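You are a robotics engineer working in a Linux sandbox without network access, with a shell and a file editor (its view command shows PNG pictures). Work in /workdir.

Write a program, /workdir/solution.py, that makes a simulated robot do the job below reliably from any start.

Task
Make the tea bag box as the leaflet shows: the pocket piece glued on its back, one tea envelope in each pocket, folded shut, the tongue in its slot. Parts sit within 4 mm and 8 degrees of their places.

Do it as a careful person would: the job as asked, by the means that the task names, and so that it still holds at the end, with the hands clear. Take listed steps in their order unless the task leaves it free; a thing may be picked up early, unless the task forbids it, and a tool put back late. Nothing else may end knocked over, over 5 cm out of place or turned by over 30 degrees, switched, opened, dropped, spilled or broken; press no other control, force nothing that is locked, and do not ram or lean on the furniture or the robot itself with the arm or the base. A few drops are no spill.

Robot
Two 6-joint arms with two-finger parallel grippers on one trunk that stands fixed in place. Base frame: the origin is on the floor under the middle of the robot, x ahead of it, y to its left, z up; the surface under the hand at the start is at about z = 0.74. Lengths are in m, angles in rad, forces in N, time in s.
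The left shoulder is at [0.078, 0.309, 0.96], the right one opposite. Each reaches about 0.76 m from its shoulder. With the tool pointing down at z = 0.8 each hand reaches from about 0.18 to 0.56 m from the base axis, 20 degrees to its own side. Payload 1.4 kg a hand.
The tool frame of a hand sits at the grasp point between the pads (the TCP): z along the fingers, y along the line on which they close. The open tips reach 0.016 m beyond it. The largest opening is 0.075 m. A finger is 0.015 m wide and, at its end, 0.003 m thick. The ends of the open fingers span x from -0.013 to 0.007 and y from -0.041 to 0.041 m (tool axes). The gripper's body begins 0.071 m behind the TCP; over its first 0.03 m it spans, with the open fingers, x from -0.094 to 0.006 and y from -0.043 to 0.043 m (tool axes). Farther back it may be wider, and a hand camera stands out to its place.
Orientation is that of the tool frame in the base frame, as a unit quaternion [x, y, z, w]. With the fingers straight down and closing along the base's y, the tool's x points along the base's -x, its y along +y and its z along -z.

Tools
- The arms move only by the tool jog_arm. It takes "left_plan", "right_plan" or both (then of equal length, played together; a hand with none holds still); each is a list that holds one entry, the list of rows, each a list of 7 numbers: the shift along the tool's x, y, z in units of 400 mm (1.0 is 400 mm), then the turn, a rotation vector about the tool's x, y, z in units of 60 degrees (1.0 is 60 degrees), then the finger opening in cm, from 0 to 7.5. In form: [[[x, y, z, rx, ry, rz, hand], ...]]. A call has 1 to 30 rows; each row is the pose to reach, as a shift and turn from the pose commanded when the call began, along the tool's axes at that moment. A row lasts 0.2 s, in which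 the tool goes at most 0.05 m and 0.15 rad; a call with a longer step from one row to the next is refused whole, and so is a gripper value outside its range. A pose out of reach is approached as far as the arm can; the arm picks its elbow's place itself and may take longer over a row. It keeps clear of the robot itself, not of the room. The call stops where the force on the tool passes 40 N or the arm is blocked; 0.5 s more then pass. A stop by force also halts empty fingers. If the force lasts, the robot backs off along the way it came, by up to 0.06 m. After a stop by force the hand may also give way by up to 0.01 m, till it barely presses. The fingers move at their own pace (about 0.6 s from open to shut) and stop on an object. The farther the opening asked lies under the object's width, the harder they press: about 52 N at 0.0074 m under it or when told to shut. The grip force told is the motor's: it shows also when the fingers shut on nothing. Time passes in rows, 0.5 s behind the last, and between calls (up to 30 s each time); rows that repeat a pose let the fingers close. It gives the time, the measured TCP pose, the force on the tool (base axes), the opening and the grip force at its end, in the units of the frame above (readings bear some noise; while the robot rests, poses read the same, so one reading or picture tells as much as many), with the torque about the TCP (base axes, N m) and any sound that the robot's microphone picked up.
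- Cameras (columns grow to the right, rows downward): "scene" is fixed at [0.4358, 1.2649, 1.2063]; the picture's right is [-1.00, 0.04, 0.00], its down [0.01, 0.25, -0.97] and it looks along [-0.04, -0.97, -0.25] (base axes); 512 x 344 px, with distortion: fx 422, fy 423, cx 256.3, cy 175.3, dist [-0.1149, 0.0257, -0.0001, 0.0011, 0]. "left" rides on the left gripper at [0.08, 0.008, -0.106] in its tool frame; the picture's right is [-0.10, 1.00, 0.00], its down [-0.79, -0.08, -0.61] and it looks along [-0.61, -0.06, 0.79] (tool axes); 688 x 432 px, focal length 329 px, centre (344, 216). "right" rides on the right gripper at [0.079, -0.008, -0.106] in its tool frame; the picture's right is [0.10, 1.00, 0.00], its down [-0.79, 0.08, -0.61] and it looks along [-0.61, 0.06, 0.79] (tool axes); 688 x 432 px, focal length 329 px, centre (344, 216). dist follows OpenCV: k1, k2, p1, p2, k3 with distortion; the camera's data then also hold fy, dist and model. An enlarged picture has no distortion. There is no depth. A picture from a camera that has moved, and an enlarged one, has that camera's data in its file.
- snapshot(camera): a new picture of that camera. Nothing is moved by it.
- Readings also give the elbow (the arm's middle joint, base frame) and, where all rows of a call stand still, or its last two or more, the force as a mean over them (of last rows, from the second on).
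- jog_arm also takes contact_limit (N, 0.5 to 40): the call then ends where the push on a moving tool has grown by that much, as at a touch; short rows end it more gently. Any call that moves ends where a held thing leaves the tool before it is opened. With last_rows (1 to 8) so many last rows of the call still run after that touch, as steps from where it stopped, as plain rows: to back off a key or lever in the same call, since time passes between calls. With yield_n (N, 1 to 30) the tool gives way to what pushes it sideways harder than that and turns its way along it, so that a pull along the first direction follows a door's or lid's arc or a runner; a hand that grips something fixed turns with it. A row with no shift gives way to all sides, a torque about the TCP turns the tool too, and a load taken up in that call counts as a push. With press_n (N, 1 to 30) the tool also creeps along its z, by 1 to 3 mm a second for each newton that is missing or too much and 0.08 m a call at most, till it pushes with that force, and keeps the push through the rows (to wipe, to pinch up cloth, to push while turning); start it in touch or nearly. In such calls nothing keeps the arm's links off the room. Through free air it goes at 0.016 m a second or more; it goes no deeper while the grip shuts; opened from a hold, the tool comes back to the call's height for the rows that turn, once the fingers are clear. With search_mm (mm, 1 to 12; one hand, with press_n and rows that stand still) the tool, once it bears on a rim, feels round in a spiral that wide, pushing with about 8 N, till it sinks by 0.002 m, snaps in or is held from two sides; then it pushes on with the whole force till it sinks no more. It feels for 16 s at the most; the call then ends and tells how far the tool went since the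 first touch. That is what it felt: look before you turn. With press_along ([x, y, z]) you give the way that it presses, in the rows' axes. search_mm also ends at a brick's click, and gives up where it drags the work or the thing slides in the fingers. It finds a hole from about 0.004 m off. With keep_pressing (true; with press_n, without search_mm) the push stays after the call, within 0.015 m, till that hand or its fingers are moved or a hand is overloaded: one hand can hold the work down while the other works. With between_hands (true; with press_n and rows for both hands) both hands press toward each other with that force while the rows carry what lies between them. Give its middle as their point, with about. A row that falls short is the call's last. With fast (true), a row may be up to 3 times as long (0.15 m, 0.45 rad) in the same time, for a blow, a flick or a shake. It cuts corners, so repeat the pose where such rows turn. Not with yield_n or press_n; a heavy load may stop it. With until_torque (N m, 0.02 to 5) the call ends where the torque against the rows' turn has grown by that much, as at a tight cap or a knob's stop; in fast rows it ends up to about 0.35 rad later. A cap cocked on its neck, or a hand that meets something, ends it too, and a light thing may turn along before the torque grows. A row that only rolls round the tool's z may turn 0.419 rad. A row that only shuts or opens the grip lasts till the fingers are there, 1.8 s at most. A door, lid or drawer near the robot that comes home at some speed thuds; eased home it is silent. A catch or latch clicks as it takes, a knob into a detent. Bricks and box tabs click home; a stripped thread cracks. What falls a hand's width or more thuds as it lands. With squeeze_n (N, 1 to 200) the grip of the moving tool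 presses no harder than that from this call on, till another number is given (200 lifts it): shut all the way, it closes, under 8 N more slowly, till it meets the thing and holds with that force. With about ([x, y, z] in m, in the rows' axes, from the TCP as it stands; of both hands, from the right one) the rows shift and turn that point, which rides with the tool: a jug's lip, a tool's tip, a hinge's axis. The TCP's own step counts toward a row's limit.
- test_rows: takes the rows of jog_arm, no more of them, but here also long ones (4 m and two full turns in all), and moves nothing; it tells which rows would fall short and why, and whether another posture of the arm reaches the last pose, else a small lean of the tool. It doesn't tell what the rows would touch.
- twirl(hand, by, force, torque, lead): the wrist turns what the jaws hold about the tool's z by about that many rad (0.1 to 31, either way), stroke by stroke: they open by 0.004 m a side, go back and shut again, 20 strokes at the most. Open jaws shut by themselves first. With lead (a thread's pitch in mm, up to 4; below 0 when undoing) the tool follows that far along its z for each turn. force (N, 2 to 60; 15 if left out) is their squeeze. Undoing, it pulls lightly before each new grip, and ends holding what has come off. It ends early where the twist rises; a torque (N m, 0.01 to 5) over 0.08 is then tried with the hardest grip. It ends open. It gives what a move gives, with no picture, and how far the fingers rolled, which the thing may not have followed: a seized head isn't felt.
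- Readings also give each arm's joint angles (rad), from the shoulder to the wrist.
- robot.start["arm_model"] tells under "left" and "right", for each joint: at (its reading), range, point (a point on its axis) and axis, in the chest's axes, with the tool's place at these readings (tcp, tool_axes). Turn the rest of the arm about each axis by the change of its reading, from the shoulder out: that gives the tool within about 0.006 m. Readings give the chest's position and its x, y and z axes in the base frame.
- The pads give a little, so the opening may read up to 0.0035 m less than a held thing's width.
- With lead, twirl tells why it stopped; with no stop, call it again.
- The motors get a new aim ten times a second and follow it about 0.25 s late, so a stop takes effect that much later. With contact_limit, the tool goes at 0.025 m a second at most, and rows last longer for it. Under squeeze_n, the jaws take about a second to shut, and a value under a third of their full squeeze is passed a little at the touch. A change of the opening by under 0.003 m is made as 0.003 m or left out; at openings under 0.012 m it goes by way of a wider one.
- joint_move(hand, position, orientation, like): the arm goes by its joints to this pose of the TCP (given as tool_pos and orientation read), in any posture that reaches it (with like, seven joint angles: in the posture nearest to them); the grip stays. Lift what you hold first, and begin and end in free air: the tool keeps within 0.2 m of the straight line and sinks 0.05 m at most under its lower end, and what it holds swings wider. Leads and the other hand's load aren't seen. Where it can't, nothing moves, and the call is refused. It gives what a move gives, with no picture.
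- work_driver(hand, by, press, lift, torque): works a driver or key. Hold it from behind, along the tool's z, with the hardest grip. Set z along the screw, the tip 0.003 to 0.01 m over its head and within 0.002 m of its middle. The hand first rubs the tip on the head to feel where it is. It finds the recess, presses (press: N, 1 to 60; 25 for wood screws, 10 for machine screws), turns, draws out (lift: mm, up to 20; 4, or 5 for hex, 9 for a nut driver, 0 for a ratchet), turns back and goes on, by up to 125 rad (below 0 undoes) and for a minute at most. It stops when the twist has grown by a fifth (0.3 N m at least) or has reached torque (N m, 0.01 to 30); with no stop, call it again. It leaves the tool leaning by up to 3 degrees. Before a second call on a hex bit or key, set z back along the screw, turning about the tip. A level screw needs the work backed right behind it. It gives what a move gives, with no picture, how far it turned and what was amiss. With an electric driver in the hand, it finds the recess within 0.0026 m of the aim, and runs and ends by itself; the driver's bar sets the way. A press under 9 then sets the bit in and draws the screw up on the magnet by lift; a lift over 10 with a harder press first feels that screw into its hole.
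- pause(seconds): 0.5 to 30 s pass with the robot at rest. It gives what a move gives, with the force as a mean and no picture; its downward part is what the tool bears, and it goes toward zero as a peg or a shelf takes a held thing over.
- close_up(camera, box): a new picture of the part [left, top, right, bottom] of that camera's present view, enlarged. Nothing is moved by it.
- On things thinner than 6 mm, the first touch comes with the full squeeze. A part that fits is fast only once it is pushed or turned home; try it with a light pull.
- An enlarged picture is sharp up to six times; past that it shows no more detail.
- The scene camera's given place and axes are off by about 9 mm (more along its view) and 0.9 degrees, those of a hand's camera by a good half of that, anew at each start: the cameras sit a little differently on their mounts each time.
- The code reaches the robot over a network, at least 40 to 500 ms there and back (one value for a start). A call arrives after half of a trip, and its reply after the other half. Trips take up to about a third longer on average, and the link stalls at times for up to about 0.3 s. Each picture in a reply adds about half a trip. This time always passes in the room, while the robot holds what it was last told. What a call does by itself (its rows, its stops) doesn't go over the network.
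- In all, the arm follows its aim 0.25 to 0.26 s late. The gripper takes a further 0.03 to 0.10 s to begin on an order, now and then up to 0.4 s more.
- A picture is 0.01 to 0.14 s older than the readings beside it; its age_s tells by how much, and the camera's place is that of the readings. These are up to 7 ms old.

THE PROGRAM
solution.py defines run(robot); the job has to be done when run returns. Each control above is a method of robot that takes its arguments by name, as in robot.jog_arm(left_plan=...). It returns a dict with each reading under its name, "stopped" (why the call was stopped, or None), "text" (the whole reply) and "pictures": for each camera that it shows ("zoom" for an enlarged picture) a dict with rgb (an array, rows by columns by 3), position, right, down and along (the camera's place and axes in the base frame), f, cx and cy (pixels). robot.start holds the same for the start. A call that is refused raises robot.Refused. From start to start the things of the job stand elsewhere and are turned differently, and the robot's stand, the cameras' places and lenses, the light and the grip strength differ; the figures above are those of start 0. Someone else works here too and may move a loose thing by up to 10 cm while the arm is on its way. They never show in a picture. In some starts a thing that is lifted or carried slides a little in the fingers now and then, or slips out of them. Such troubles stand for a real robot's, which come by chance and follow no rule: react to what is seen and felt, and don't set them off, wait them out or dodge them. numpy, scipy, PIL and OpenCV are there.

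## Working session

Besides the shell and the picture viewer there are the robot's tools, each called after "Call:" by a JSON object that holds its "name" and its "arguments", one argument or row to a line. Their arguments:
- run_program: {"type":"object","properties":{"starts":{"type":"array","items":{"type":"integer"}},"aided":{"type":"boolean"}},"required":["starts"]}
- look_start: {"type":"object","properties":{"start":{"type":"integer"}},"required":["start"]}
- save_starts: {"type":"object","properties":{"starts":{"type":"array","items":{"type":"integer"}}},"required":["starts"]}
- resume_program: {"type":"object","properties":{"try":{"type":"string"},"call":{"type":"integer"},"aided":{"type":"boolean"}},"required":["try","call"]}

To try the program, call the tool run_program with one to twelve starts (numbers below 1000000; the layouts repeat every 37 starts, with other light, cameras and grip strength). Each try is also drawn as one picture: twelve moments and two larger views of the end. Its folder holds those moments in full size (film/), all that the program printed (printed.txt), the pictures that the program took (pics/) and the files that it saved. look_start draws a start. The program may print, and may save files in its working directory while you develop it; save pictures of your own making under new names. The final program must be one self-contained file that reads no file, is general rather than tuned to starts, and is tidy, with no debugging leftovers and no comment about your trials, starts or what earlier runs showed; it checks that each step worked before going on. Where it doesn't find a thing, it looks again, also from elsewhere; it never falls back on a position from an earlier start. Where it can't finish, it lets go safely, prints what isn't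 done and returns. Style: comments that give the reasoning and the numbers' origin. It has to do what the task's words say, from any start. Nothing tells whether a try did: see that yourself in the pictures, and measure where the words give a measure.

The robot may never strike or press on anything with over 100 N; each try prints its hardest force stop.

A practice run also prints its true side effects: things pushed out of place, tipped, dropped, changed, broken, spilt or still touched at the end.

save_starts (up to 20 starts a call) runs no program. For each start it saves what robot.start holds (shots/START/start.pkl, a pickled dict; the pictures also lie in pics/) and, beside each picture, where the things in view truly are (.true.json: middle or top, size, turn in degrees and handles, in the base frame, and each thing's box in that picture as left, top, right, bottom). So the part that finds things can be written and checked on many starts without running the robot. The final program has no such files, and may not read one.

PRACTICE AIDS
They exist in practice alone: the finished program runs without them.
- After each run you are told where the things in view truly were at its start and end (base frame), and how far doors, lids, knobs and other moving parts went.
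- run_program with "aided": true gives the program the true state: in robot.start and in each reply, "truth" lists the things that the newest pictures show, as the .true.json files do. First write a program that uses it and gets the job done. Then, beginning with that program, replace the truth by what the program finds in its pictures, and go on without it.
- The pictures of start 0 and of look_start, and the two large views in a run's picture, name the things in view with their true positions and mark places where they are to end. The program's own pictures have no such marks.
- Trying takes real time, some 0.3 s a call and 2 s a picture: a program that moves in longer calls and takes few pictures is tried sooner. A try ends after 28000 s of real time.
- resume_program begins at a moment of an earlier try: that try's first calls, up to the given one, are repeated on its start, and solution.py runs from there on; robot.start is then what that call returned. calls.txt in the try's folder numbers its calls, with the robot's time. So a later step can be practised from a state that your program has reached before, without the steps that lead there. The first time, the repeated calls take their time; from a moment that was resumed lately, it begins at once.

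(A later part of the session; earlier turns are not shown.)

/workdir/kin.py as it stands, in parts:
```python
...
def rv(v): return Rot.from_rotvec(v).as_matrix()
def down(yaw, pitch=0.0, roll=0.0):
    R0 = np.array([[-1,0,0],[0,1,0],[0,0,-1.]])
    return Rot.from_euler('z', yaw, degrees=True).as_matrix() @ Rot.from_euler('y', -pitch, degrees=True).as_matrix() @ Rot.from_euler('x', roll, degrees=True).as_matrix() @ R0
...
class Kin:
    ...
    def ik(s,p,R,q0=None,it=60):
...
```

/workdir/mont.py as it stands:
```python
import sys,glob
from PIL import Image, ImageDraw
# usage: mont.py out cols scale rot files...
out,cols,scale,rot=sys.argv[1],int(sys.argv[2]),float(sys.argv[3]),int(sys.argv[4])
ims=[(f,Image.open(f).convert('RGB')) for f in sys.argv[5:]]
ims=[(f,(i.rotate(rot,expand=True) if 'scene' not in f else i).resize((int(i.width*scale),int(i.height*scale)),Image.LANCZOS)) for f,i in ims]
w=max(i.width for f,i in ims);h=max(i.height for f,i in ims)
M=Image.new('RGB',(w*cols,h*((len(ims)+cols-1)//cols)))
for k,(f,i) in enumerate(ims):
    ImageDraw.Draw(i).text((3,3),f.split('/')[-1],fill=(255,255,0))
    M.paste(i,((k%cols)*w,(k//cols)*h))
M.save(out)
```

View /tmp/m.png

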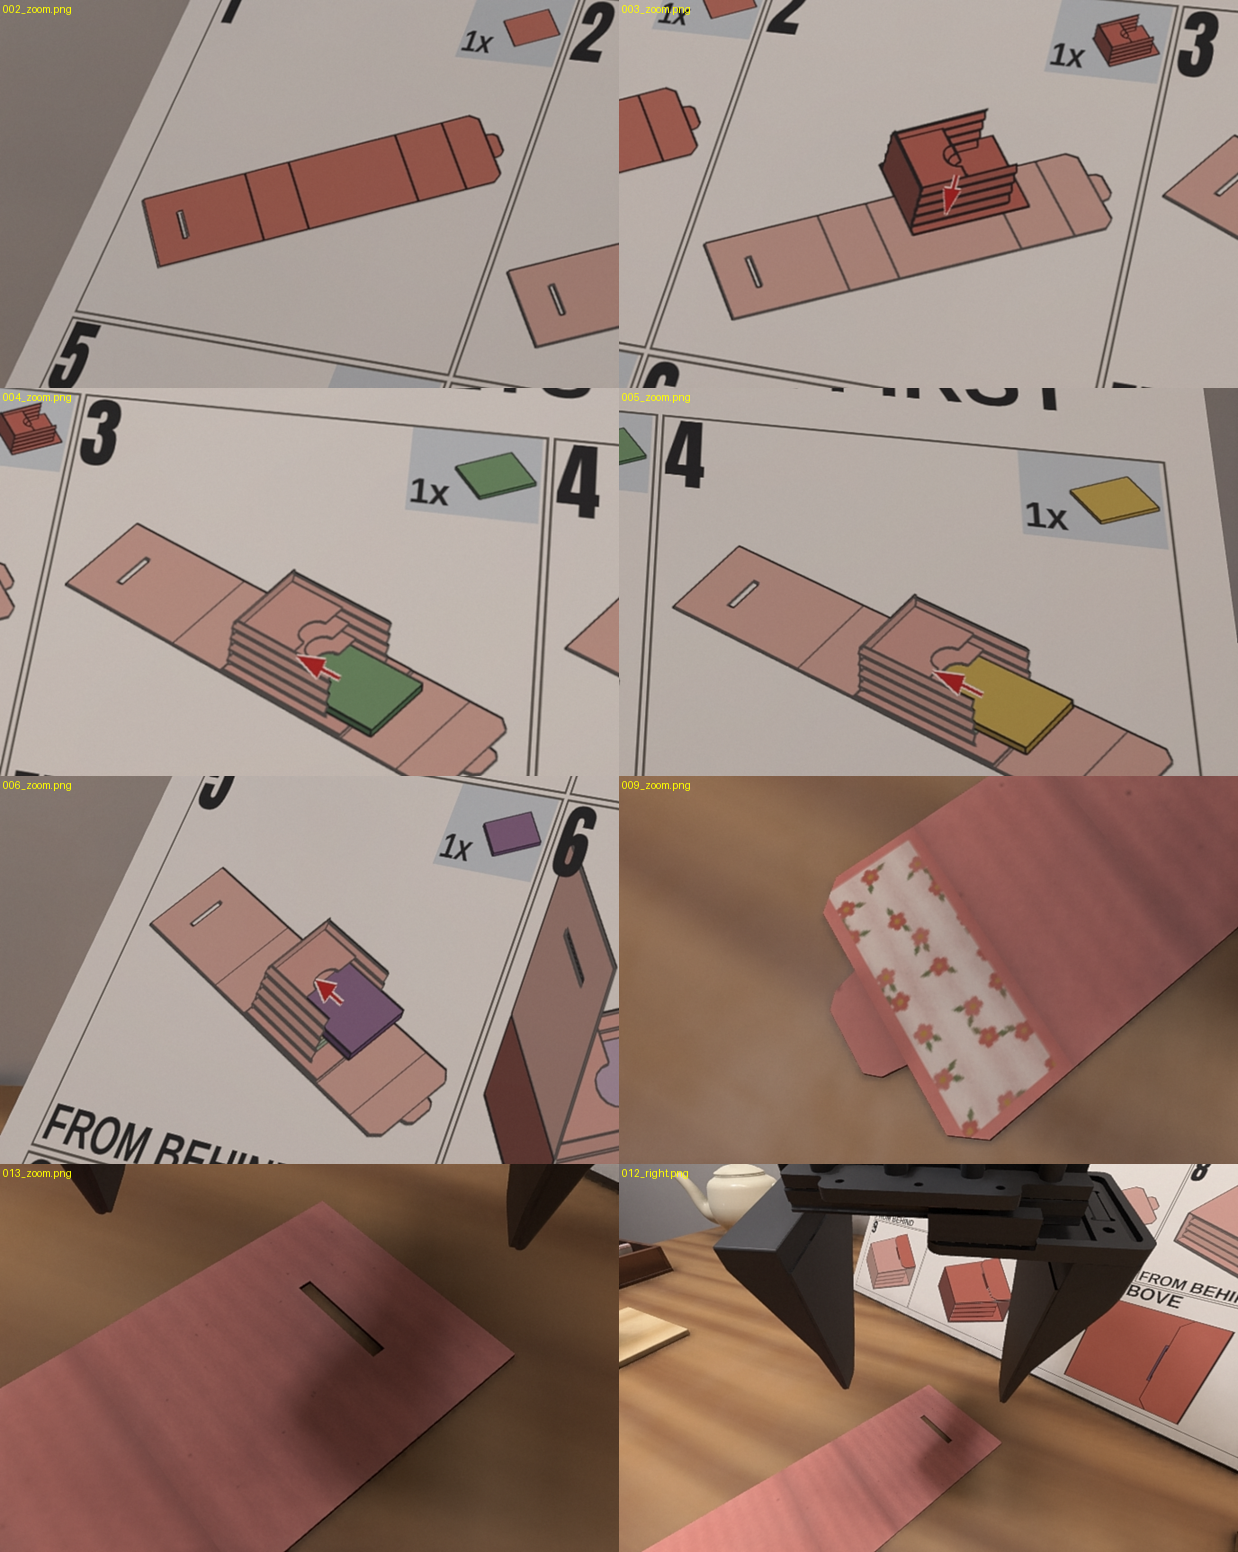

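```bash
cd /workdir
cat > t2.py <<'EOF'
import numpy as np, cv2
rows=[]
for s in (1,2,4,7,9,10,11,12):
    r=[]
    for h in ('left','right'):
        im=cv2.imread(f'shots/{s}/pics/000_{h}.png'); f=cv2.GaussianBlur(im.astype(np.float32),(0,0),1)+8
        w=np.log(f[...,2]*f[...,0]/f[...,1]**2)
        g=cv2.applyColorMap(np.clip((w+0.4)*200,0,255).astype(np.uint8),cv2.COLORMAP_JET)
        r+= [im,g]
    rows.append(cv2.resize(np.hstack(r),None,fx=0.45,fy=0.45,interpolation=cv2.INTER_AREA))
cv2.imwrite('/tmp/m.png',np.vstack(rows))
EOF
python3 t2.py; python3 - <<'EOF'
import pickle,numpy as np
from scipy.spatial.transform import Rotation as Rot
np.set_printoptions(precision=4,suppress=True,linewidth=170)
for s in list(range(10))+[37,38]:
    d=pickle.load(open(f'/workdir/shots/{s}/start.pkl','rb'))
    o=[]
    for h in ('left','right'):
        c=d['pictures'][h]; R=Rot.from_quat(d[h+'_orientation']).as_matrix()
        o.append((R.T@(c['position']-d[h+'_tool_pos']),R.T@c['along'],round(c['f']),c.get('dist')))
    print(s,d['left_tool_pos'],d['right_tool_pos'],o[0],o[1][0],o[1][2],d['pictures']['left']['rgb'].shape, d['chest position'])
EOF
```

```text
0 [0.2752, 0.4388, 0.9952] [0.3541, -0.1746, 0.9535] (array([ 0.0783,  0.0079, -0.1068]), array([-0.6101, -0.0613,  0.79  ]), 329, None) [ 0.0805 -0.0083 -0.1063] 329 (432, 688, 3) [-0.0001, -0.0002, 0.9599]
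1 [0.3104, 0.1219, 0.9811] [0.2922, -0.162, 1.0213] (array([ 0.0804,  0.0075, -0.1065]), array([-0.6089, -0.0613,  0.7909]), 329, None) [ 0.0789 -0.0072 -0.1065] 329 (432, 688, 3) [0.0, 0.0001, 0.9601]
2 [0.2646, 0.0681, 1.0131] [0.3277, -0.2212, 0.9532] (array([ 0.0799,  0.0085, -0.1067]), array([-0.6084, -0.0588,  0.7914]), 329, None) [ 0.079  -0.0087 -0.1065] 329 (432, 688, 3) [0.0001, 0.0, 0.9601]
3 [0.3095, 0.1288, 0.9742] [0.3498, -0.1836, 0.9531] (array([ 0.079 ,  0.0066, -0.1062]), array([-0.6094, -0.0582,  0.7907]), 329, None) [ 0.0792 -0.0069 -0.1064] 329 (432, 688, 3) [0.0, -0.0, 0.9601]
4 [0.3547, 0.1721, 0.9533] [0.2784, -0.4405, 0.9886] (array([ 0.0793,  0.0092, -0.1071]), array([-0.6084, -0.0592,  0.7914]), 329, None) [ 0.0795 -0.0089 -0.1063] 329 (432, 688, 3) [0.0002, 0.0001, 0.96]
5 [0.2669, 0.0569, 0.9816] [0.3026, -0.1408, 1.0174] (array([ 0.0803,  0.0081, -0.107 ]), array([-0.608 , -0.0611,  0.7916]), 329, None) [ 0.0785 -0.0082 -0.1064] 329 (432, 688, 3) [0.0002, 0.0001, 0.9599]
6 [0.3088, 0.13, 0.953] [0.2477, -0.4759, 0.9869] (array([ 0.0785,  0.0086, -0.1066]), array([-0.6109, -0.0588,  0.7895]), 329, None) [ 0.0799 -0.0088 -0.1066] 329 (432, 688, 3) [0.0001, 0.0001, 0.9598]
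7 [0.2731, 0.0281, 0.9531] [0.3122, -0.2418, 0.9938] (array([ 0.0787,  0.0069, -0.1065]), array([-0.6089, -0.0587,  0.791 ]), 329, None) [ 0.0803 -0.0076 -0.1064] 329 (432, 688, 3) [-0.0001, -0.0001, 0.9599]
8 [0.327, 0.0743, 0.9529] [0.3183, -0.2348, 0.973] (array([ 0.079 ,  0.0072, -0.1067]), array([-0.6094, -0.0587,  0.7908]), 329, None) [ 0.0807 -0.0073 -0.1063] 329 (432, 688, 3) [0.0001, -0.0, 0.9602]
9 [0.2469, 0.262, 0.8046] [0.3281, -0.3735, 0.9529] (array([ 0.0794,  0.0076, -0.1076]), array([-0.6083, -0.0601,  0.7915]), 329, None) [ 0.079  -0.0065 -0.1064] 329 (432, 688, 3) [-0.0, 0.0001, 0.96]
37 [0.3139, 0.1187, 0.992] [0.3035, -0.1376, 1.0183] (array([ 0.0785,  0.0076, -0.1065]), array([-0.6084, -0.0598,  0.7914]), 329, None) [ 0.0803 -0.0077 -0.1063] 329 (432, 688, 3) [0.0001, 0.0001, 0.96]
38 [0.2553, 0.0952, 1.0211] [0.3387, -0.2034, 0.9532] (array([ 0.0786,  0.0078, -0.1068]), array([-0.6095, -0.0597,  0.7906]), 329, None) [ 0.0807 -0.0076 -0.1064] 329 (432, 688, 3) [0.0001, -0.0001, 0.9598]
```

View /tmp/m.png

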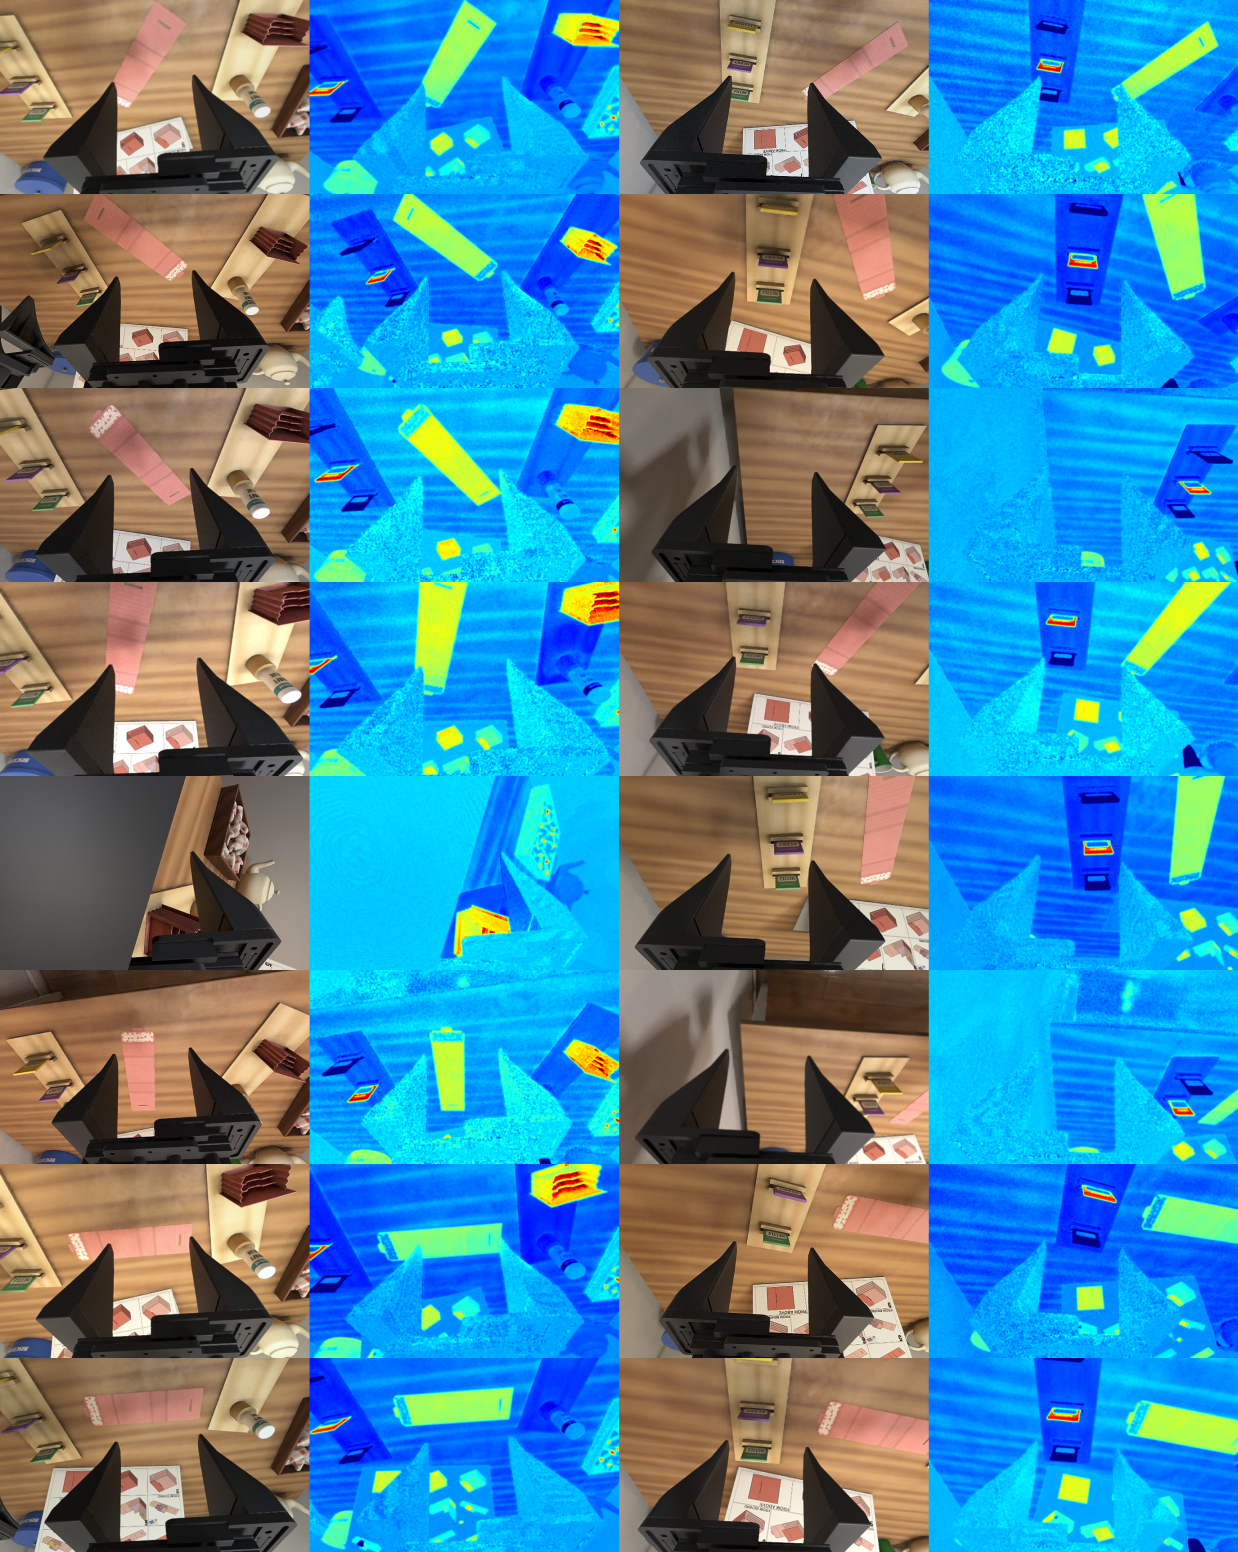

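```bash
mkdir -p /workdir/src /workdir/exp; cd /workdir; cat > exp/base0.py <<'EOF'
import numpy as np, pickle, cv2
from scipy.spatial.transform import Rotation as Rot
np.set_printoptions(precision=4,suppress=True,linewidth=170)
EOF
sed -n '3,/^if __name__/p' kin.py | grep -v '^if __name__' >> exp/base0.py
cat >> exp/base0.py <<'EOF'
class Log:
    def __init__(s,robot):
        s.r=robot; s.start=robot.start; s.Refused=robot.Refused; s.log=[]; s.n=0
    def __getattr__(s,name):
        def f(**kw):
            s.n+=1
            r=getattr(s.r,name)(**kw)
            rr={k:v for k,v in r.items() if k!='pictures'}
            rr['pictures']={k:{a:b for a,b in v.items() if a!='rgb'} for k,v in r.get('pictures',{}).items()}
            s.log.append((s.n,name,kw,rr)); return r
        return f
    def save(s):
        pickle.dump({'start':{k:v for k,v in s.start.items() if k!='pictures'},'log':s.log},open('log.pkl','wb'))
class Arm:
    def __init__(s,robot,h):
        s.robot=robot; s.h=h; s.k=Kin(robot.start,h); s.read(robot.start); s.cp,s.cR=s.p.copy(),s.R.copy(); s.w=7.5
    def read(s,r):
        h=s.h; s.p=np.array(r[h+'_tool_pos']); s.R=Rot.from_quat(r[h+'_orientation']).as_matrix(); s.q=np.array(r[h+'_joint angles'])
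        s.F=np.array(r[h+'_force']); s.width=r[h+'_width']; s.gf=r[h+'_gripper_force']; s.last=r
    def move(s,p=None,R=None,w=None,step=0.04,turn=0.13,hold=0,**kw):
        p=s.cp if p is None else np.array(p,float); R=s.cR if R is None else R
        if w is not None: s.w=w
        v=Rot.from_matrix(s.cR.T@R).as_rotvec(); d=p-s.cp
        n=max(1,int(np.ceil(max(np.linalg.norm(d)/step,np.linalg.norm(v)/turn))))
        pts=[(s.cp+d*t,s.cR@rv(v*t)) for t in [i/n for i in range(1,n+1)]+[1]*hold]
        while pts:
            ch,pts=pts[:30],pts[30:]
            rows=[list(map(float,np.r_[s.cR.T@(a-s.cp)/0.4,Rot.from_matrix(s.cR.T@b).as_rotvec()/np.radians(60),s.w])) for a,b in ch]
            r=s.robot.jog_arm(**{s.h+'_plan':[rows]},**kw); s.read(r); s.cp,s.cR=ch[-1]
            if r['stopped']: print('STOP',r['stopped']); s.cp,s.cR=s.p.copy(),s.R.copy(); break
        return r
    def err(s): return np.r_[(s.p-s.cp)*1000,np.degrees(Rot.from_matrix(s.R@s.cR.T).as_rotvec())].round(1)
    def jm(s,p,R):
        q,e=s.k.ik(np.array(p),R,[0,0.5,0,1.5,1.0,1.57,0])
        if e>1e-3: print('unreachable',p,e); return False
        try: r=s.robot.joint_move(hand=s.h,position=list(map(float,p)),orientation=list(map(float,Rot.from_matrix(R).as_quat())),like=list(map(float,q)))
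        except s.robot.Refused as e: print('refused',p); return False
        s.read(r); s.cp,s.cR=np.array(p,float),R; return True
    def snap(s): return s.robot.snapshot(camera=s.h)['pictures'][s.h]
def run(robot):
    robot=Log(robot)
    try: main(robot)
    finally: robot.save()
EOF
cat > exp/e1.py <<'EOF'
def main(robot):
    L,Rr=Arm(robot,'left'),Arm(robot,'right')
    for A,sg,B in ((Rr,-1,L),(L,1,Rr)):
        if sg==1: Rr.jm([0.33,-0.35,0.98],down(0,10))
        for p,R in [([0.40,0.0,0.95],down(0,0)),([0.36,0.03,0.90],down(30,10)),([0.42,0.0,0.88],down(-30,15)),([0.40,-0.04,0.9],down(80,10)),([0.40,0.1,0.9],down(-80,10)),
                    ([0.47,0.03,0.86],down(0,15)),([0.36,0.03,0.92],down(0,0,25)),([0.36,0.03,0.92],down(0,0,-25)),([0.36,0.03,0.86],down(0,-15)),([0.42,0.03,0.90],down(0,-10)),([0.33,0.03,0.95],down(0,0)),([0.40,0.0,0.95],down(0,0))]:
            if A.jm(p,R): print(A.h,robot.n,A.err(),A.F); A.snap()
        for w in (5,2.5,0):
            A.move(w=w,hold=1); print(A.width,A.gf); A.snap()
        A.move(w=7.5)
    A=L
    A.move([0.4,0.15,0.88],down(0,0)); print('at',A.err())
    for ax in range(3):
        for d in [1,1,1,1,1,-1,-1,-1,-1,-1,-1]:
            p=A.cp.copy(); p[ax]+=d*0.001; A.move(p); print(ax,d,(A.p-[0.4,0.15,0.88]).round(4)*1000,A.err(),A.F,A.last['time'])
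EOF
cat exp/base0.py exp/e1.py > solution.py
```

```text
(no output)
```

Call:
{"name": "run_program", "arguments": {
  "starts": [0]
}}

```text
start 0: the program ran to its end; ended at 66 s after 75 calls; force stops 0; side effects: none; picture: runs/008_start0/film.png
truly, at the start (base frame, m): tea bag box middle [0.435, 0.03, 0.741], turned 63.0 degrees; pleated pocket piece middle [0.379, 0.334, 0.792], turned -93.0 degrees; tea envelope middle [0.486, -0.25, 0.782], turned -110.0 degrees; tea envelope middle [0.318, -0.187, 0.782], turned -110.0 degrees; tea envelope middle [0.402, -0.218, 0.782], turned -110.0 degrees; sachet board middle [0.402, -0.218, 0.753], turned -110.0 degrees; tea bag box bottom middle [0.493, 0.001, 0.741], turned to 0.0 degrees (shut 90.0, open 0.0); tea bag box top middle [0.376, 0.06, 0.741], turned to 0.0 degrees (shut 90.0, open 0.0); craft glue middle [0.521, 0.326, 0.814], turned -93.0 degrees; glue board middle [0.436, 0.331, 0.765], turned -93.0 degrees; tea bag box front middle [0.549, -0.028, 0.741], turned to 0.0 degrees (shut 90.0, open 0.0); tea bag box flap middle [0.345, 0.075, 0.741], turned to 0.0 degrees (shut 90.0, open 0.0); tea bag box tongue middle [0.327, 0.084, 0.741], turned to 0.0 degrees (shut 90.0, open 0.0); tea towel middle [0.576, 0.567, 0.761], its own corners [[0.457, 0.638, 0.747], [0.457, 0.482, 0.759], [0.693, 0.496, 0.747], [0.693, 0.637, 0.747]], 32% lying open; linen tray middle [0.575, 0.565, 0.76], turned -90.0 degrees; leaflet middle [0.764, -0.067, 0.873], turned -110.0 degrees
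truly, at the end (base frame, m): tea bag box middle [0.435, 0.03, 0.741], turned 63.0 degrees; pleated pocket piece middle [0.379, 0.334, 0.792], turned -93.0 degrees; tea envelope middle [0.486, -0.25, 0.782], turned -110.0 degrees; tea envelope middle [0.318, -0.187, 0.782], turned -110.0 degrees; tea envelope middle [0.402, -0.218, 0.782], turned -110.0 degrees; tea bag box flap middle [0.345, 0.075, 0.741], turned to 0.0 degrees (shut 90.0, open 0.0); tea bag box top middle [0.376, 0.06, 0.741], turned to 0.0 degrees (shut 90.0, open 0.0); tea bag box tongue middle [0.327, 0.084, 0.741], turned to 0.0 degrees (shut 90.0, open 0.0); craft glue middle [0.521, 0.326, 0.814], turned -93.0 degrees; tea bag box bottom middle [0.493, 0.001, 0.741], turned to 0.0 degrees (shut 90.0, open 0.0); glue board middle [0.436, 0.331, 0.765], turned -93.0 degrees; tea bag box front middle [0.549, -0.028, 0.741], turned to 0.0 degrees (shut 90.0, open 0.0); sachet board middle [0.402, -0.218, 0.753], turned -110.0 degrees; leaflet middle [0.764, -0.067, 0.873], turned -110.0 degrees
truly, parts that move: tea bag box bottom turns from 90 (shut) to 0 (open) degrees: 0 at the start, 0 to 0 on the way, 0 at the end; tea bag box top turns from 90 (shut) to 0 (open) degrees: 0 at the start, 0 to 0 on the way, 0 at the end; tea bag box front turns from 90 (shut) to 0 (open) degrees: 0 at the start, 0 to 0 on the way, 0 at the end; tea bag box flap turns from 90 (shut) to 0 (open) degrees: 0 at the start, 0 to 0 on the way, 0 at the end; tea bag box tongue turns from 90 (shut) to 0 (open) degrees: 0 at the start, 0 to 0 on the way, 0 at the end
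.3  0.1  0.1  0.1]
0 1 [0.1 0.2 0.6] [-0.9  0.2  0.6  0.2  0.2  0.2] [-1.7  1.   0.4] 37.3
0 1 [1.2 0.1 0.2] [-0.8  0.1  0.2  0.1  0.1  0.3] [-2.6  0.7 -0.3] 38.2
0 1 [ 3.  -0.1  0.5] [ 0.  -0.1  0.5  0.1  0.   0.3] [-3.   0.6  0. ] 39.0
0 1 [ 4.5 -0.4  1.1] [ 0.5 -0.4  1.1  0.  -0.1  0.3] [-2.9  0.7 -0.4] 39.9
0 1 [ 4.9 -0.4  0.2] [-0.1 -0.4  0.2  0.1 -0.1  0.3] [-1.7  0.3 -0.6] 40.8
0 -1 [ 4.7 -0.7  0.5] [ 0.7 -0.7  0.5  0.  -0.1  0.2] [-0.3 -1.5 -0.4] 41.7
0 -1 [ 3.5 -0.1 -0.3] [ 0.5 -0.1 -0.3  0.1  0.1  0.2] [ 0.6 -0.5  0.3] 42.6
0 -1 [ 2.1 -0.1 -1. ] [ 0.1 -0.1 -1.   0.2  0.3  0.2] [ 1.5 -1.6  0.4] 43.5
0 -1 [ 0.4  0.5 -0.5] [-0.6  0.5 -0.5  0.2  0.3  0.2] [ 2.5 -1.4  0.6] 44.4
0 -1 [-0.4  0.2 -0.3] [-0.4  0.2 -0.3  0.2  0.5  0.1] [ 2.8 -0.4 -0.4] 45.3
0 -1 [-1.8  0.4 -0.7] [-0.8  0.4 -0.7  0.2  0.5  0.1] [ 3.6 -1.4  1. ] 46.2
1 1 [-2.2  1.4 -0.9] [-1.2  0.4 -0.9  0.2  0.5  0.1] [ 2.8 -0.9 -0.6] 47.1
1 1 [-2.1  2.  -0.8] [-1.1  0.  -0.8  0.2  0.5  0.2] [ 1.5 -0.1 -0.1] 48.0
1 1 [-1.8  3.  -0.8] [-0.8  0.  -0.8  0.2  0.3  0.3] [ 2.4 -0.5 -0.2] 48.9
1 1 [-1.5  3.9 -0.7] [-0.5 -0.1 -0.7  0.2  0.3  0.3] [ 1.3 -1.6  0. ] 49.8
1 1 [-1.9  5.5 -1.6] [-0.9  0.5 -1.6  0.3  0.3  0.3] [ 1.  -0.3 -1. ] 50.7
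1 -1 [-2.   5.1 -1.6] [-1.   1.1 -1.6  0.2  0.3  0.3] [ 0.8  0.1 -0.1] 51.6
1 -1 [-1.3  3.4 -0.6] [-0.3  0.4 -0.6  0.2  0.2  0.1] [-1.   1.  -0.2] 52.5
1 -1 [-1.2  2.8 -0.3] [-0.2  0.8 -0.3  0.1  0.1  0. ] [-1.2  0.8 -1. ] 53.4
1 -1 [-1.3  1.3 -0.3] [-0.3  0.3 -0.3  0.1  0.  -0.1] [-2.4  0.7 -0.8] 54.3
1 -1 [-1.  1.  0.] [ 0.   1.   0.   0.1  0.  -0.1] [-1.5  1.7 -0.1] 55.2
1 -1 [-0.4 -0.5  0.4] [ 0.6  0.5  0.4  0.  -0.1 -0.2] [-1.9  1.9  0.5] 56.1
2 1 [-0.8 -1.   1. ] [ 0.2  0.   0.   0.1  0.  -0.2] [-2.3  0.1  0. ] 56.9
2 1 [-0.2 -1.3  2.4] [ 0.8 -0.3  0.4  0.  -0.1 -0.2] [-1.9  1.1 -0.6] 57.8
2 1 [-0.9 -0.6  2.6] [ 0.1  0.4 -0.4  0.1  0.  -0.1] [-0.9  0.5 -0.2] 58.7
2 1 [-0.8 -0.6  2.6] [ 0.2  0.4 -1.4  0.1  0.  -0.1] [-0.7 -0.5 -0.1] 59.7
2 1 [-0.7 -0.5  3.7] [ 0.3  0.5 -1.3  0.1  0.1 -0.1] [-0.3  0.8 -1. ] 60.6
2 -1 [-0.7 -0.6  3.8] [ 0.3  0.4 -0.2  0.1  0.1 -0.1] [ 0.9 -0.5  0.1] 61.5
2 -1 [-0.6 -0.8  3.6] [ 0.4  0.2  0.6  0.1  0.  -0.1] [-1.5  0.5  0. ] 62.4
2 -1 [-1.7 -0.5  2.4] [-0.7  0.5  0.4  0.2  0.2 -0.1] [-2.   0.6  0.8] 63.2
2 -1 [-1.6 -0.8  2.1] [-0.6  0.2  1.1  0.2  0.2 -0.1] [-1.3  0.7  1. ] 64.1
2 -1 [-2.1 -0.7  0.6] [-1.1  0.3  0.6  0.2  0.2 -0.1] [-2.   1.2  0.1] 65.2
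2 -1 [-1.6 -0.7  0.5] [-0.6  0.3  1.5  0.1  0.1 -0.1] [0.8 0.8 1.5] 66.1
```

```bash
cd /workdir; head -34 runs/008_start0/printed.txt; P=runs/008_start0/pics; python3 mont.py /tmp/m.png 4 0.5 0 $(ls $P/*right.png $P/*left.png | grep -v 000_)
```

```text
unreachable [0.4, 0.0, 0.95] 0.08140018622742738
right 1 [ 0.4  0.3  0.5  0.3  0.1 -0.3] [-2.6 -3.9 -1.4]
right 3 [-0.1  1.4  1.2  0.5 -0.2  0. ] [-0.7 -0.7 -0.4]
right 5 [-0.4 -0.5 -0.7 -0.4 -0.  -0.4] [-1.7 -1.3  0.4]
unreachable [0.4, 0.1, 0.9] 0.09107600299403552
right 7 [-0.5  0.3  1.6  0.1 -0.1  0.4] [-3.9 -3.1 -0.1]
right 9 [ 0.2 -0.3 -1.7 -0.5 -0.2  0.1] [ 1.1  0.6 -0.6]
unreachable [0.36, 0.03, 0.92] 0.15640792669415796
unreachable [0.36, 0.03, 0.86] 0.06368728914782776
unreachable [0.42, 0.03, 0.9] 0.04806267519521606
right 11 [-0.5 -0.2  0.9  0.3  0.2  0. ] [-2.5 -3.3 -1.2]
unreachable [0.4, 0.0, 0.95] 0.08140018622742738
0.05 0.0
0.0248 0.0
0.0 40.0
unreachable [0.4, 0.0, 0.95] 0.08301945540415802
left 21 [-0.2 -0.7  0.8 -0.4  0.  -0. ] [-1.   2.9 -0.9]
left 23 [-0.6  1.   1.2  0.2 -0.2  0.3] [-3.3  3.  -0.3]
unreachable [0.4, -0.04, 0.9] 0.021129498772016208
left 25 [ 1.7 -0.1 -1.4  0.2 -0.3  0.1] [ 2.5 -2.1 -0.2]
left 27 [ 0.4 -0.8  1.5 -0.4  0.1 -0.4] [-4.3  3.1 -1.1]
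unreachable [0.36, 0.03, 0.92] 0.10362694610048429
left 29 [ 0.1  0.4 -1.3  0.3 -0.  -0.2] [ 0.1 -0.2 -0.5]
left 31 [ 0.  -1.2  1.3 -0.6 -0.1 -0.3] [-1.6  1.9 -0.5]
unreachable [0.42, 0.03, 0.9] 0.024834873266414894
left 33 [-0.3 -0.7 -1.2 -0.1  0.2 -0.2] [ 1.  -0.7  0.6]
unreachable [0.4, 0.0, 0.95] 0.08301945540415802
0.05 0.1
0.0248 0.0
0.0 39.8
at [ 0.  -0.4  1.3  0.1  0.1  0.1]
0 1 [0.1 0.2 0.6] [-0.9  0.2  0.6  0.2  0.2  0.2] [-1.7  1.   0.4] 37.3
0 1 [1.2 0.1 0.2] [-0.8  0.1  0.2  0.1  0.1  0.3] [-2.6  0.7 -0.3] 38.2
0 1 [ 3.  -0.1  0.5] [ 0.  -0.1  0.5  0.1  0.   0.3] [-3.   0.6  0. ] 39.0
```

View /tmp/m.png

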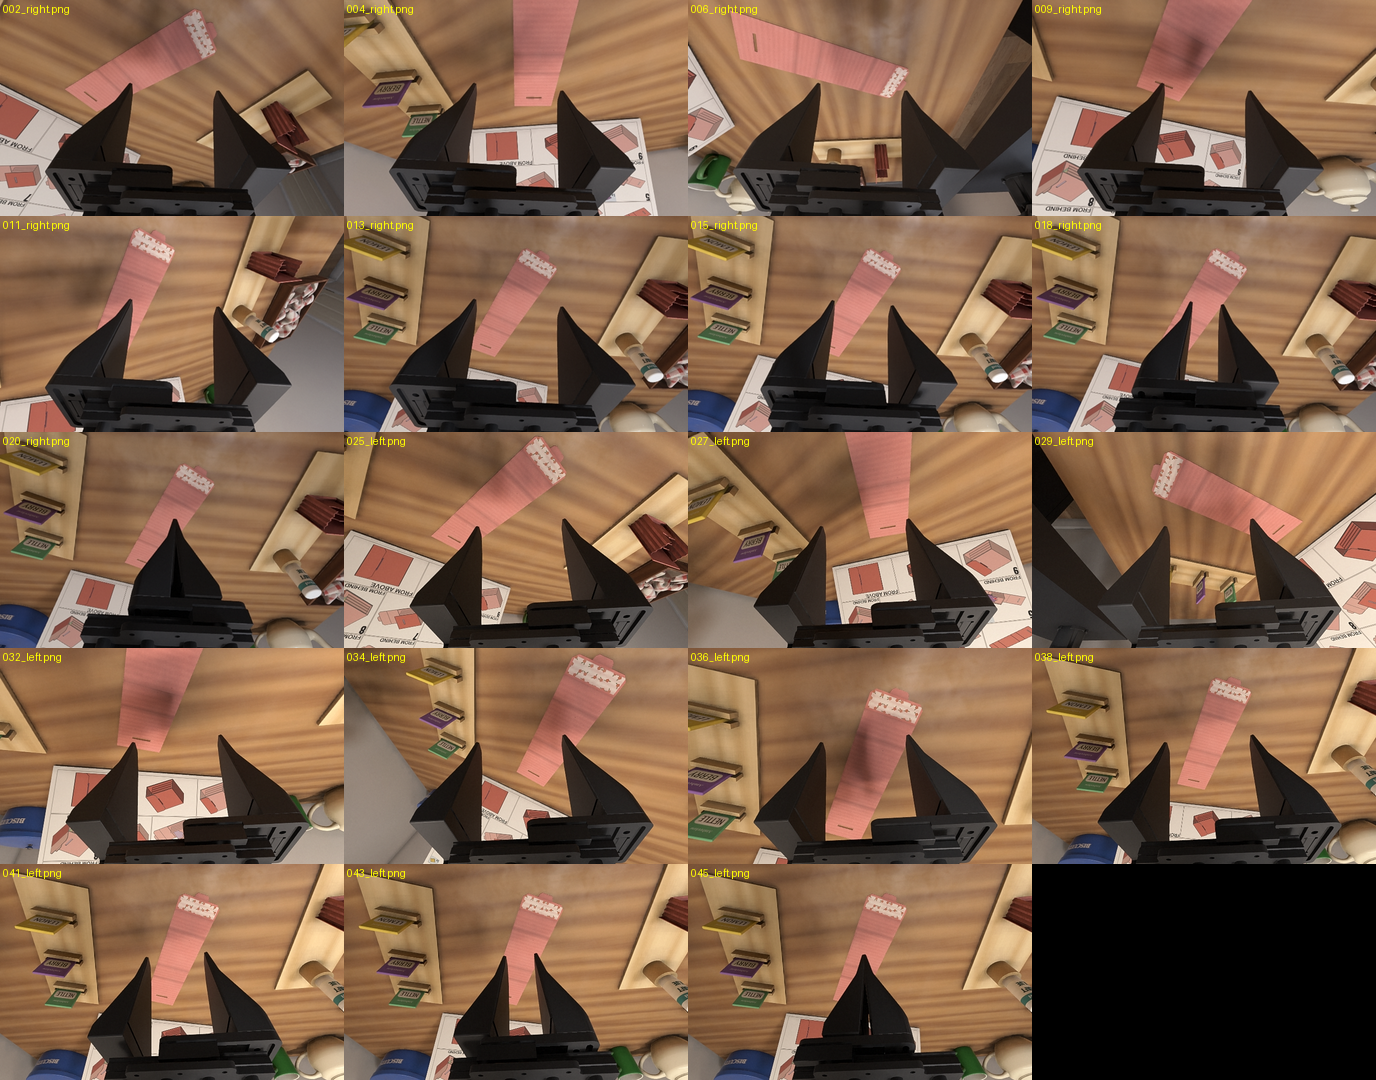

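```bash
cd /workdir; cat > t3.py <<'EOF'
import json,glob,numpy as np
acc={}
for s in range(20):
    T={}
    for f in glob.glob(f'shots/{s}/pics/*.true.json'):
        for t in json.load(open(f))['things']:
            T.setdefault(t['name'],t)
            if t['name']=='tea envelope': T.setdefault('env',{})[tuple(t['centre'])]=t
    b=T['tea bag box']; c=np.array(b['centre'][:2])
    u=np.array(T['tea bag box front']['centre'][:2])-np.array(T['tea bag box flap']['centre'][:2]); u/=np.linalg.norm(u); n=np.array([-u[1],u[0]])
    for k in ('front','bottom','top','flap','tongue'):
        t=T.get('tea bag box '+k)
        if t:
            for key in ('centre','pivot'): acc.setdefault(k+key,[]).append((np.array(t[key][:2])-c)@u)
    h=np.array(T['tea bag box front']['handles'][0][:2])-c; acc.setdefault('hu',[]).append(h@u); acc.setdefault('hn',[]).append(h@n)
    g=T['glue board']; y=np.radians(g['yaw']+90); u=np.array([np.cos(y),np.sin(y)]); n=np.array([-u[1],u[0]])
    for k in ('craft glue','pleated pocket piece'):
        d=np.array(T[k]['centre'][:2])-g['centre'][:2]; acc.setdefault(k+'u',[]).append(d@u); acc.setdefault(k+'n',[]).append(d@n)
    if s in (3,4): print(sorted(T))
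for k,v in acc.items(): print(k,round(np.mean(v)*1000,2),round(np.std(v)*1000,2))
EOF
python3 t3.py
cat > t4.py <<'EOF'
import cv2,json,numpy as np
def cam(f):
    c=json.load(open(f[:-4]+'.json')); c['rgb']=cv2.imread(f)[...,::-1]
    c['R']=np.array([c['right'],c['down'],c['along']]).T; c['p']=np.array(c['position']); return c
def top(c,x0,x1,y0,y1,z=0.741,s=0.001):
    X,Y=np.meshgrid(np.arange(x0,x1,s),np.arange(y1,y0,-s)); P=np.stack([X,Y,X*0+z],-1)
    d=(P-c['p'])@c['R']; u=c['cx']+c['f']*d[...,0]/d[...,2]-.5; v=c['cy']+c['f']*d[...,1]/d[...,2]-.5
    return cv2.remap(c['rgb'],u.astype(np.float32),v.astype(np.float32),cv2.INTER_LINEAR)
if __name__=='__main__':
    ims=[]
    y=np.radians(-27); u=np.array([np.cos(y),np.sin(y)]); n=np.array([-u[1],u[0]])
    for f in ('002_right','004_right','006_right','013_right','025_left','029_left','036_left','038_left'):
        im=np.ascontiguousarray(top(cam(f'runs/008_start0/pics/{f}.png'),0.27,0.65,-0.12,0.17)[...,::-1])
        pts=[np.array([0.435,0.03])+a*u+b*n for a,b in((0.172,0.04),(0.172,-0.04),(-0.116,-0.04),(-0.116,0.04))]
        cv2.polylines(im,[np.array([[(p[0]-0.27)*1000,(0.17-p[1])*1000] for p in pts]).round().astype(int)],True,(0,255,0)); ims.append(im[:290,:380])
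    cv2.imwrite('/tmp/m.png',np.vstack([np.hstack(ims[:4]),np.hstack(ims[4:])]))
EOF
python3 t4.py
```

```text
['craft glue', 'env', 'glue board', 'pleated pocket piece', 'sachet board', 'tea bag box', 'tea bag box bottom', 'tea bag box flap', 'tea bag box front', 'tea bag box tongue', 'tea bag box top', 'tea envelope']
['craft glue', 'env', 'glue board', 'pleated pocket piece', 'sachet board', 'tea bag box', 'tea bag box bottom', 'tea bag box flap', 'tea bag box front', 'tea bag box tongue', 'tea bag box top', 'tea envelope']Traceback (most recent call last):
  File "/workdir/t3.py", line 10, in <module>
    u=np.array(T['tea bag box front']['centre'][:2])-np.array(T['tea bag box flap']['centre'][:2]); u/=np.linalg.norm(u); n=np.array([-u[1],u[0]])
                                                              ~^^^^^^^^^^^^^^^^^^^^
KeyError: 'tea bag box flap'
```

View /tmp/m.png

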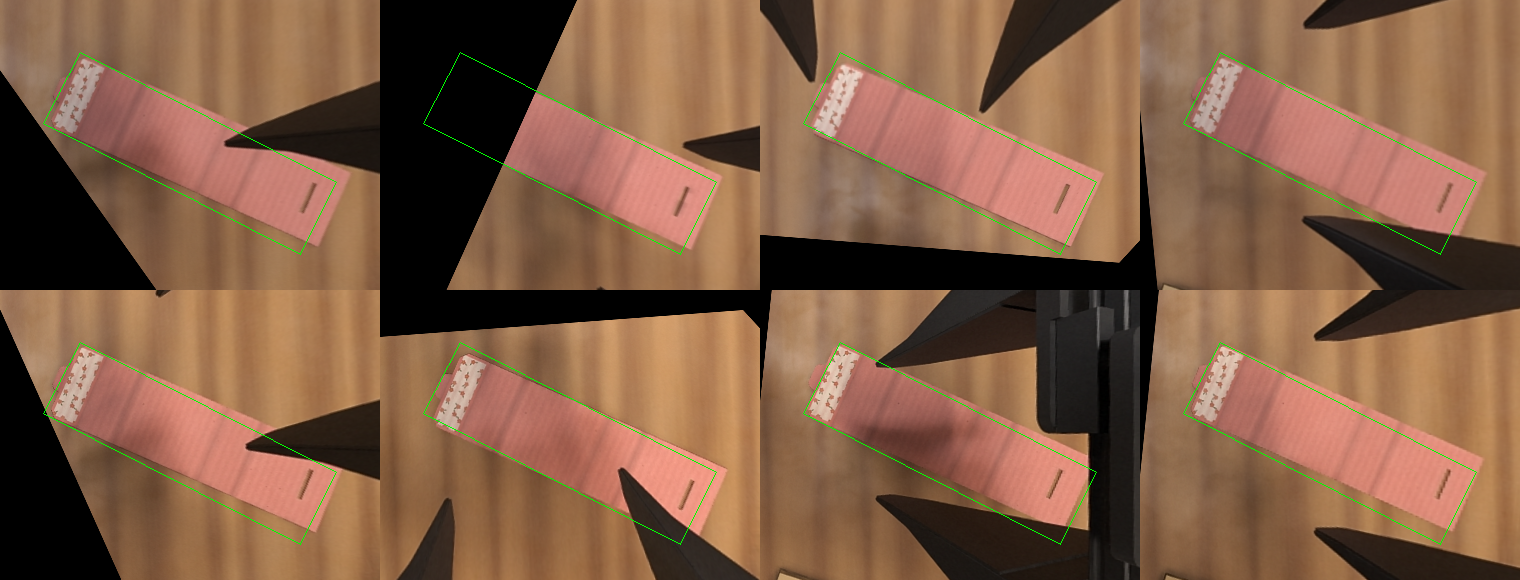

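```bash
cd /workdir; sed -i "s/    b=T\['tea bag box'\]/    if 'tea bag box flap' not in T: continue\n    b=T['tea bag box']/; /print(sorted/d" t3.py; python3 t3.py
cat > vis0.py <<'EOF'
import cv2,json,numpy as np
from scipy.spatial.transform import Rotation as Rot
from scipy.optimize import least_squares
from scipy.ndimage import map_coordinates, gaussian_filter1d
np.set_printoptions(precision=3,suppress=True,linewidth=170)
def rv(v): return Rot.from_rotvec(v).as_matrix()
def cam(f):
    c=json.load(open(f[:-4]+'.json')); c['rgb']=cv2.imread(f)[...,::-1]
    R=np.array([c['right'],c['down'],c['along']]).T; U,_,V=np.linalg.svd(R); c['R']=U@V; c['p']=np.array(c['position']); return c
def proj(c,P,p=None,R=None):
    d=(P-(c['p'] if p is None else p))@(c['R'] if R is None else R)
    return np.stack([c['cx']+c['f']*d[...,0]/d[...,2]-.5,c['cy']+c['f']*d[...,1]/d[...,2]-.5],-1)
def red(rgb,s=0.7):
    f=cv2.GaussianBlur(rgb.astype(np.float32),(0,0),s)+8
    return np.log(f[...,2]*f[...,0]/f[...,1]**2)
def top(c,o,u,x0,x1,y0,y1,s=0.001):
    n=np.array([-u[1],u[0],0]); X,Y=np.meshgrid(np.arange(x0,x1,s),np.arange(y1,y0,-s)); P=o+X[...,None]*u+Y[...,None]*n
    uv=proj(c,P).astype(np.float32)
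    return cv2.remap(np.ascontiguousarray(c['rgb']),uv[...,0],uv[...,1],cv2.INTER_CUBIC)
def samples(segs,step):
    P=[];T=[]
    for a,b in segs:
        a=np.array(a,float);b=np.array(b,float);L=np.linalg.norm(b-a);n=max(2,int(L/step))
        for t in (np.arange(n)+.5)/n: P.append(a+(b-a)*t);T.append((b-a)/L)
    return np.array(P),np.array(T)
def search(c,W,G,P,T,rng,p,R):
    uv=proj(c,P,p,R); t=proj(c,P+T*1e-3,p,R)-uv; t/=np.linalg.norm(t,axis=1)[:,None]; n=np.c_[-t[:,1],t[:,0]]
    s=np.arange(-rng-3,rng+3.01,0.5); Q=uv[:,None]+s[None,:,None]*n[:,None]
    pr=map_coordinates(W,[Q[...,1],Q[...,0]],order=1,cval=np.nan); gr=map_coordinates(G,[Q[...,1],Q[...,0]],order=1,cval=0)
    g=gaussian_filter1d(pr,1.5,axis=1,order=1); g[:,:6]=0; g[:,-6:]=0; g=np.nan_to_num(g)
    dark=cv2.erode(gr,np.ones((1,11)))<45; g[dark]=0
    k=np.clip(g.argmax(1),1,len(s)-2); i=np.arange(len(k)); a,b,d=g[i,k-1],g[i,k],g[i,k+1]
    off=s[k]+0.25*(a-d)/np.minimum(a-2*b+d,-1e-9); ok=(b>0.02)&(a>0)&(d>0)
    return uv+off[:,None]*n,n,ok
def fitcam(c,P,T,rngs=(25,12,5,3,2),prior=1):
    W=red(c['rgb']); G=c['rgb'].max(2).astype(np.float32); x=np.zeros(6)
    for rng in rngs:
        m,n,ok=search(c,W,G,P,T,rng,c['p']+x[:3],rv(x[3:])@c['R'])
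        f=lambda x: np.r_[((proj(c,P[ok],c['p']+x[:3],rv(x[3:])@c['R'])-m[ok])*n[ok]).sum(1),prior*x[:3]/0.03,prior*x[3:]/0.15]
        r=least_squares(f,x,loss='soft_l1',f_scale=max(0.3,rng/8)); x=r.x
    return x,r.fun[:-6],(P[ok],m[ok],n[ok])
EOF
cat > t5.py <<'EOF'
from vis0 import *
import glob,pickle
y=np.radians(-27); u=np.array([np.cos(y),np.sin(y),0]); n=np.array([-u[1],u[0],0]); o=np.array([0.435,0.03,0.7412])
w=lambda a,b:o+(a*u+b*n)/1000
segs=[(w(170,-40),w(-85,-40)),(w(-85,40),w(170,40)),(w(172,38),w(172,-38)),(w(-126,-10),w(-126,10))]
P,T=samples(segs,0.002)
out={};ims=[]
for f in sorted(glob.glob('runs/008_start0/pics/*[rl][ie][gf]*.png')):
    c=cam(f); x,r,obs=fitcam(c,P,T)
    print(f[-13:],x[:3]*1000,np.degrees(x[3:]),len(r),np.median(np.abs(r)).round(2))
    c['p']=c['p']+x[:3]; c['R']=rv(x[3:])@c['R']; out[f]=obs
    if f[-13:-4].strip('/') in ('002_right','029_left','036_left'): ims.append(top(c,o,u,-0.135,0.18,-0.045,0.045,0.00025))
pickle.dump(out,open('/tmp/obs.pkl','wb'))
im=np.vstack(ims)[...,::-1].copy()
for a in range(-130,180,10): cv2.line(im,((a+135)*4,0),((a+135)*4,12),(0,255,0)); cv2.putText(im,str(a),((a+135)*4-10,22),0,0.3,(0,255,0))
cv2.imwrite('/tmp/m.png',im)
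EOF
python3 t5.py
```

```text
frontcentre 128.49 0.42
frontpivot 83.99 0.31
bottomcentre 65.02 0.46
bottompivot 45.92 0.47
topcentre -66.05 0.36
toppivot -45.95 0.42
flapcentre -100.72 0.4
flappivot -85.92 0.5
tonguecentre -120.08 0.44
tonguepivot -115.77 0.42
hu 165.55 0.44
hn -13.24 0.66
craft glueu 85.01 0.36
craft gluen -0.31 0.54
pleated pocket pieceu -57.63 0.37
pleated pocket piecen 0.13 0.34
/000_left.png [-5.596 -4.988  4.255] [-0.326 -0.622 -2.92 ] 300 0.1
000_right.png [-0.486  7.858  8.247] [ 0.653  0.585 -2.775] 233 0.12
002_right.png [-3.245  1.603  1.566] [ 0.718  1.193 -2.388] 256 0.14
004_right.png [ 2.828 -3.898  3.642] [ 2.177  0.834 -2.483] 235 0.11
006_right.png [-3.416  0.933  3.655] [ 0.141  1.696 -2.467] 300 0.14
009_right.png [-0.005 -3.976  2.817] [ 1.96   1.179 -2.181] 199 0.13
011_right.png [ 1.23  -3.796  3.068] [ 0.992  1.935 -1.813] 190 0.11
013_right.png [0.116 6.085 2.159] [ 0.142  0.921 -2.774] 284 0.16
015_right.png [1.37  7.075 4.087] [-0.04   1.156 -2.871] 205 0.12
018_right.png [ 3.855 -2.571  1.483] [ 1.453  1.425 -2.658] 221 0.13
020_right.png [-3.498  0.285 -1.708] [ 1.113  0.07  -2.781] 207 0.12
/025_left.png [-7.715  2.52  -0.761] [ 0.729  0.128 -3.224] 260 0.13
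/027_left.png [-5.798  4.05  -0.827] [ 1.536 -0.36  -3.126] 226 0.09
/029_left.png [0.028 2.08  1.967] [ 1.015 -0.184 -3.034] 265 0.11
/032_left.png [-5.167  2.737  0.294] [ 1.478  0.347 -2.976] 204 0.12
/034_left.png [-5.967  2.742 -0.951] [ 0.859 -1.237 -2.796] 279 0.13
/036_left.png [-1.439  4.96   2.16 ] [-0.868 -0.078 -2.748] 264 0.14
/038_left.png [-5.588  4.636 -1.07 ] [ 0.218 -0.134 -3.184] 300 0.15
/041_left.png [-5.773  5.274 -0.562] [ 0.129 -0.089 -3.251] 268 0.11
/043_left.png [-6.345  4.454 -0.41 ] [ 0.269 -0.2   -3.34 ] 187 0.13
/045_left.png [-2.529  5.566  1.62 ] [ 0.017  0.505 -2.988] 211 0.12
```

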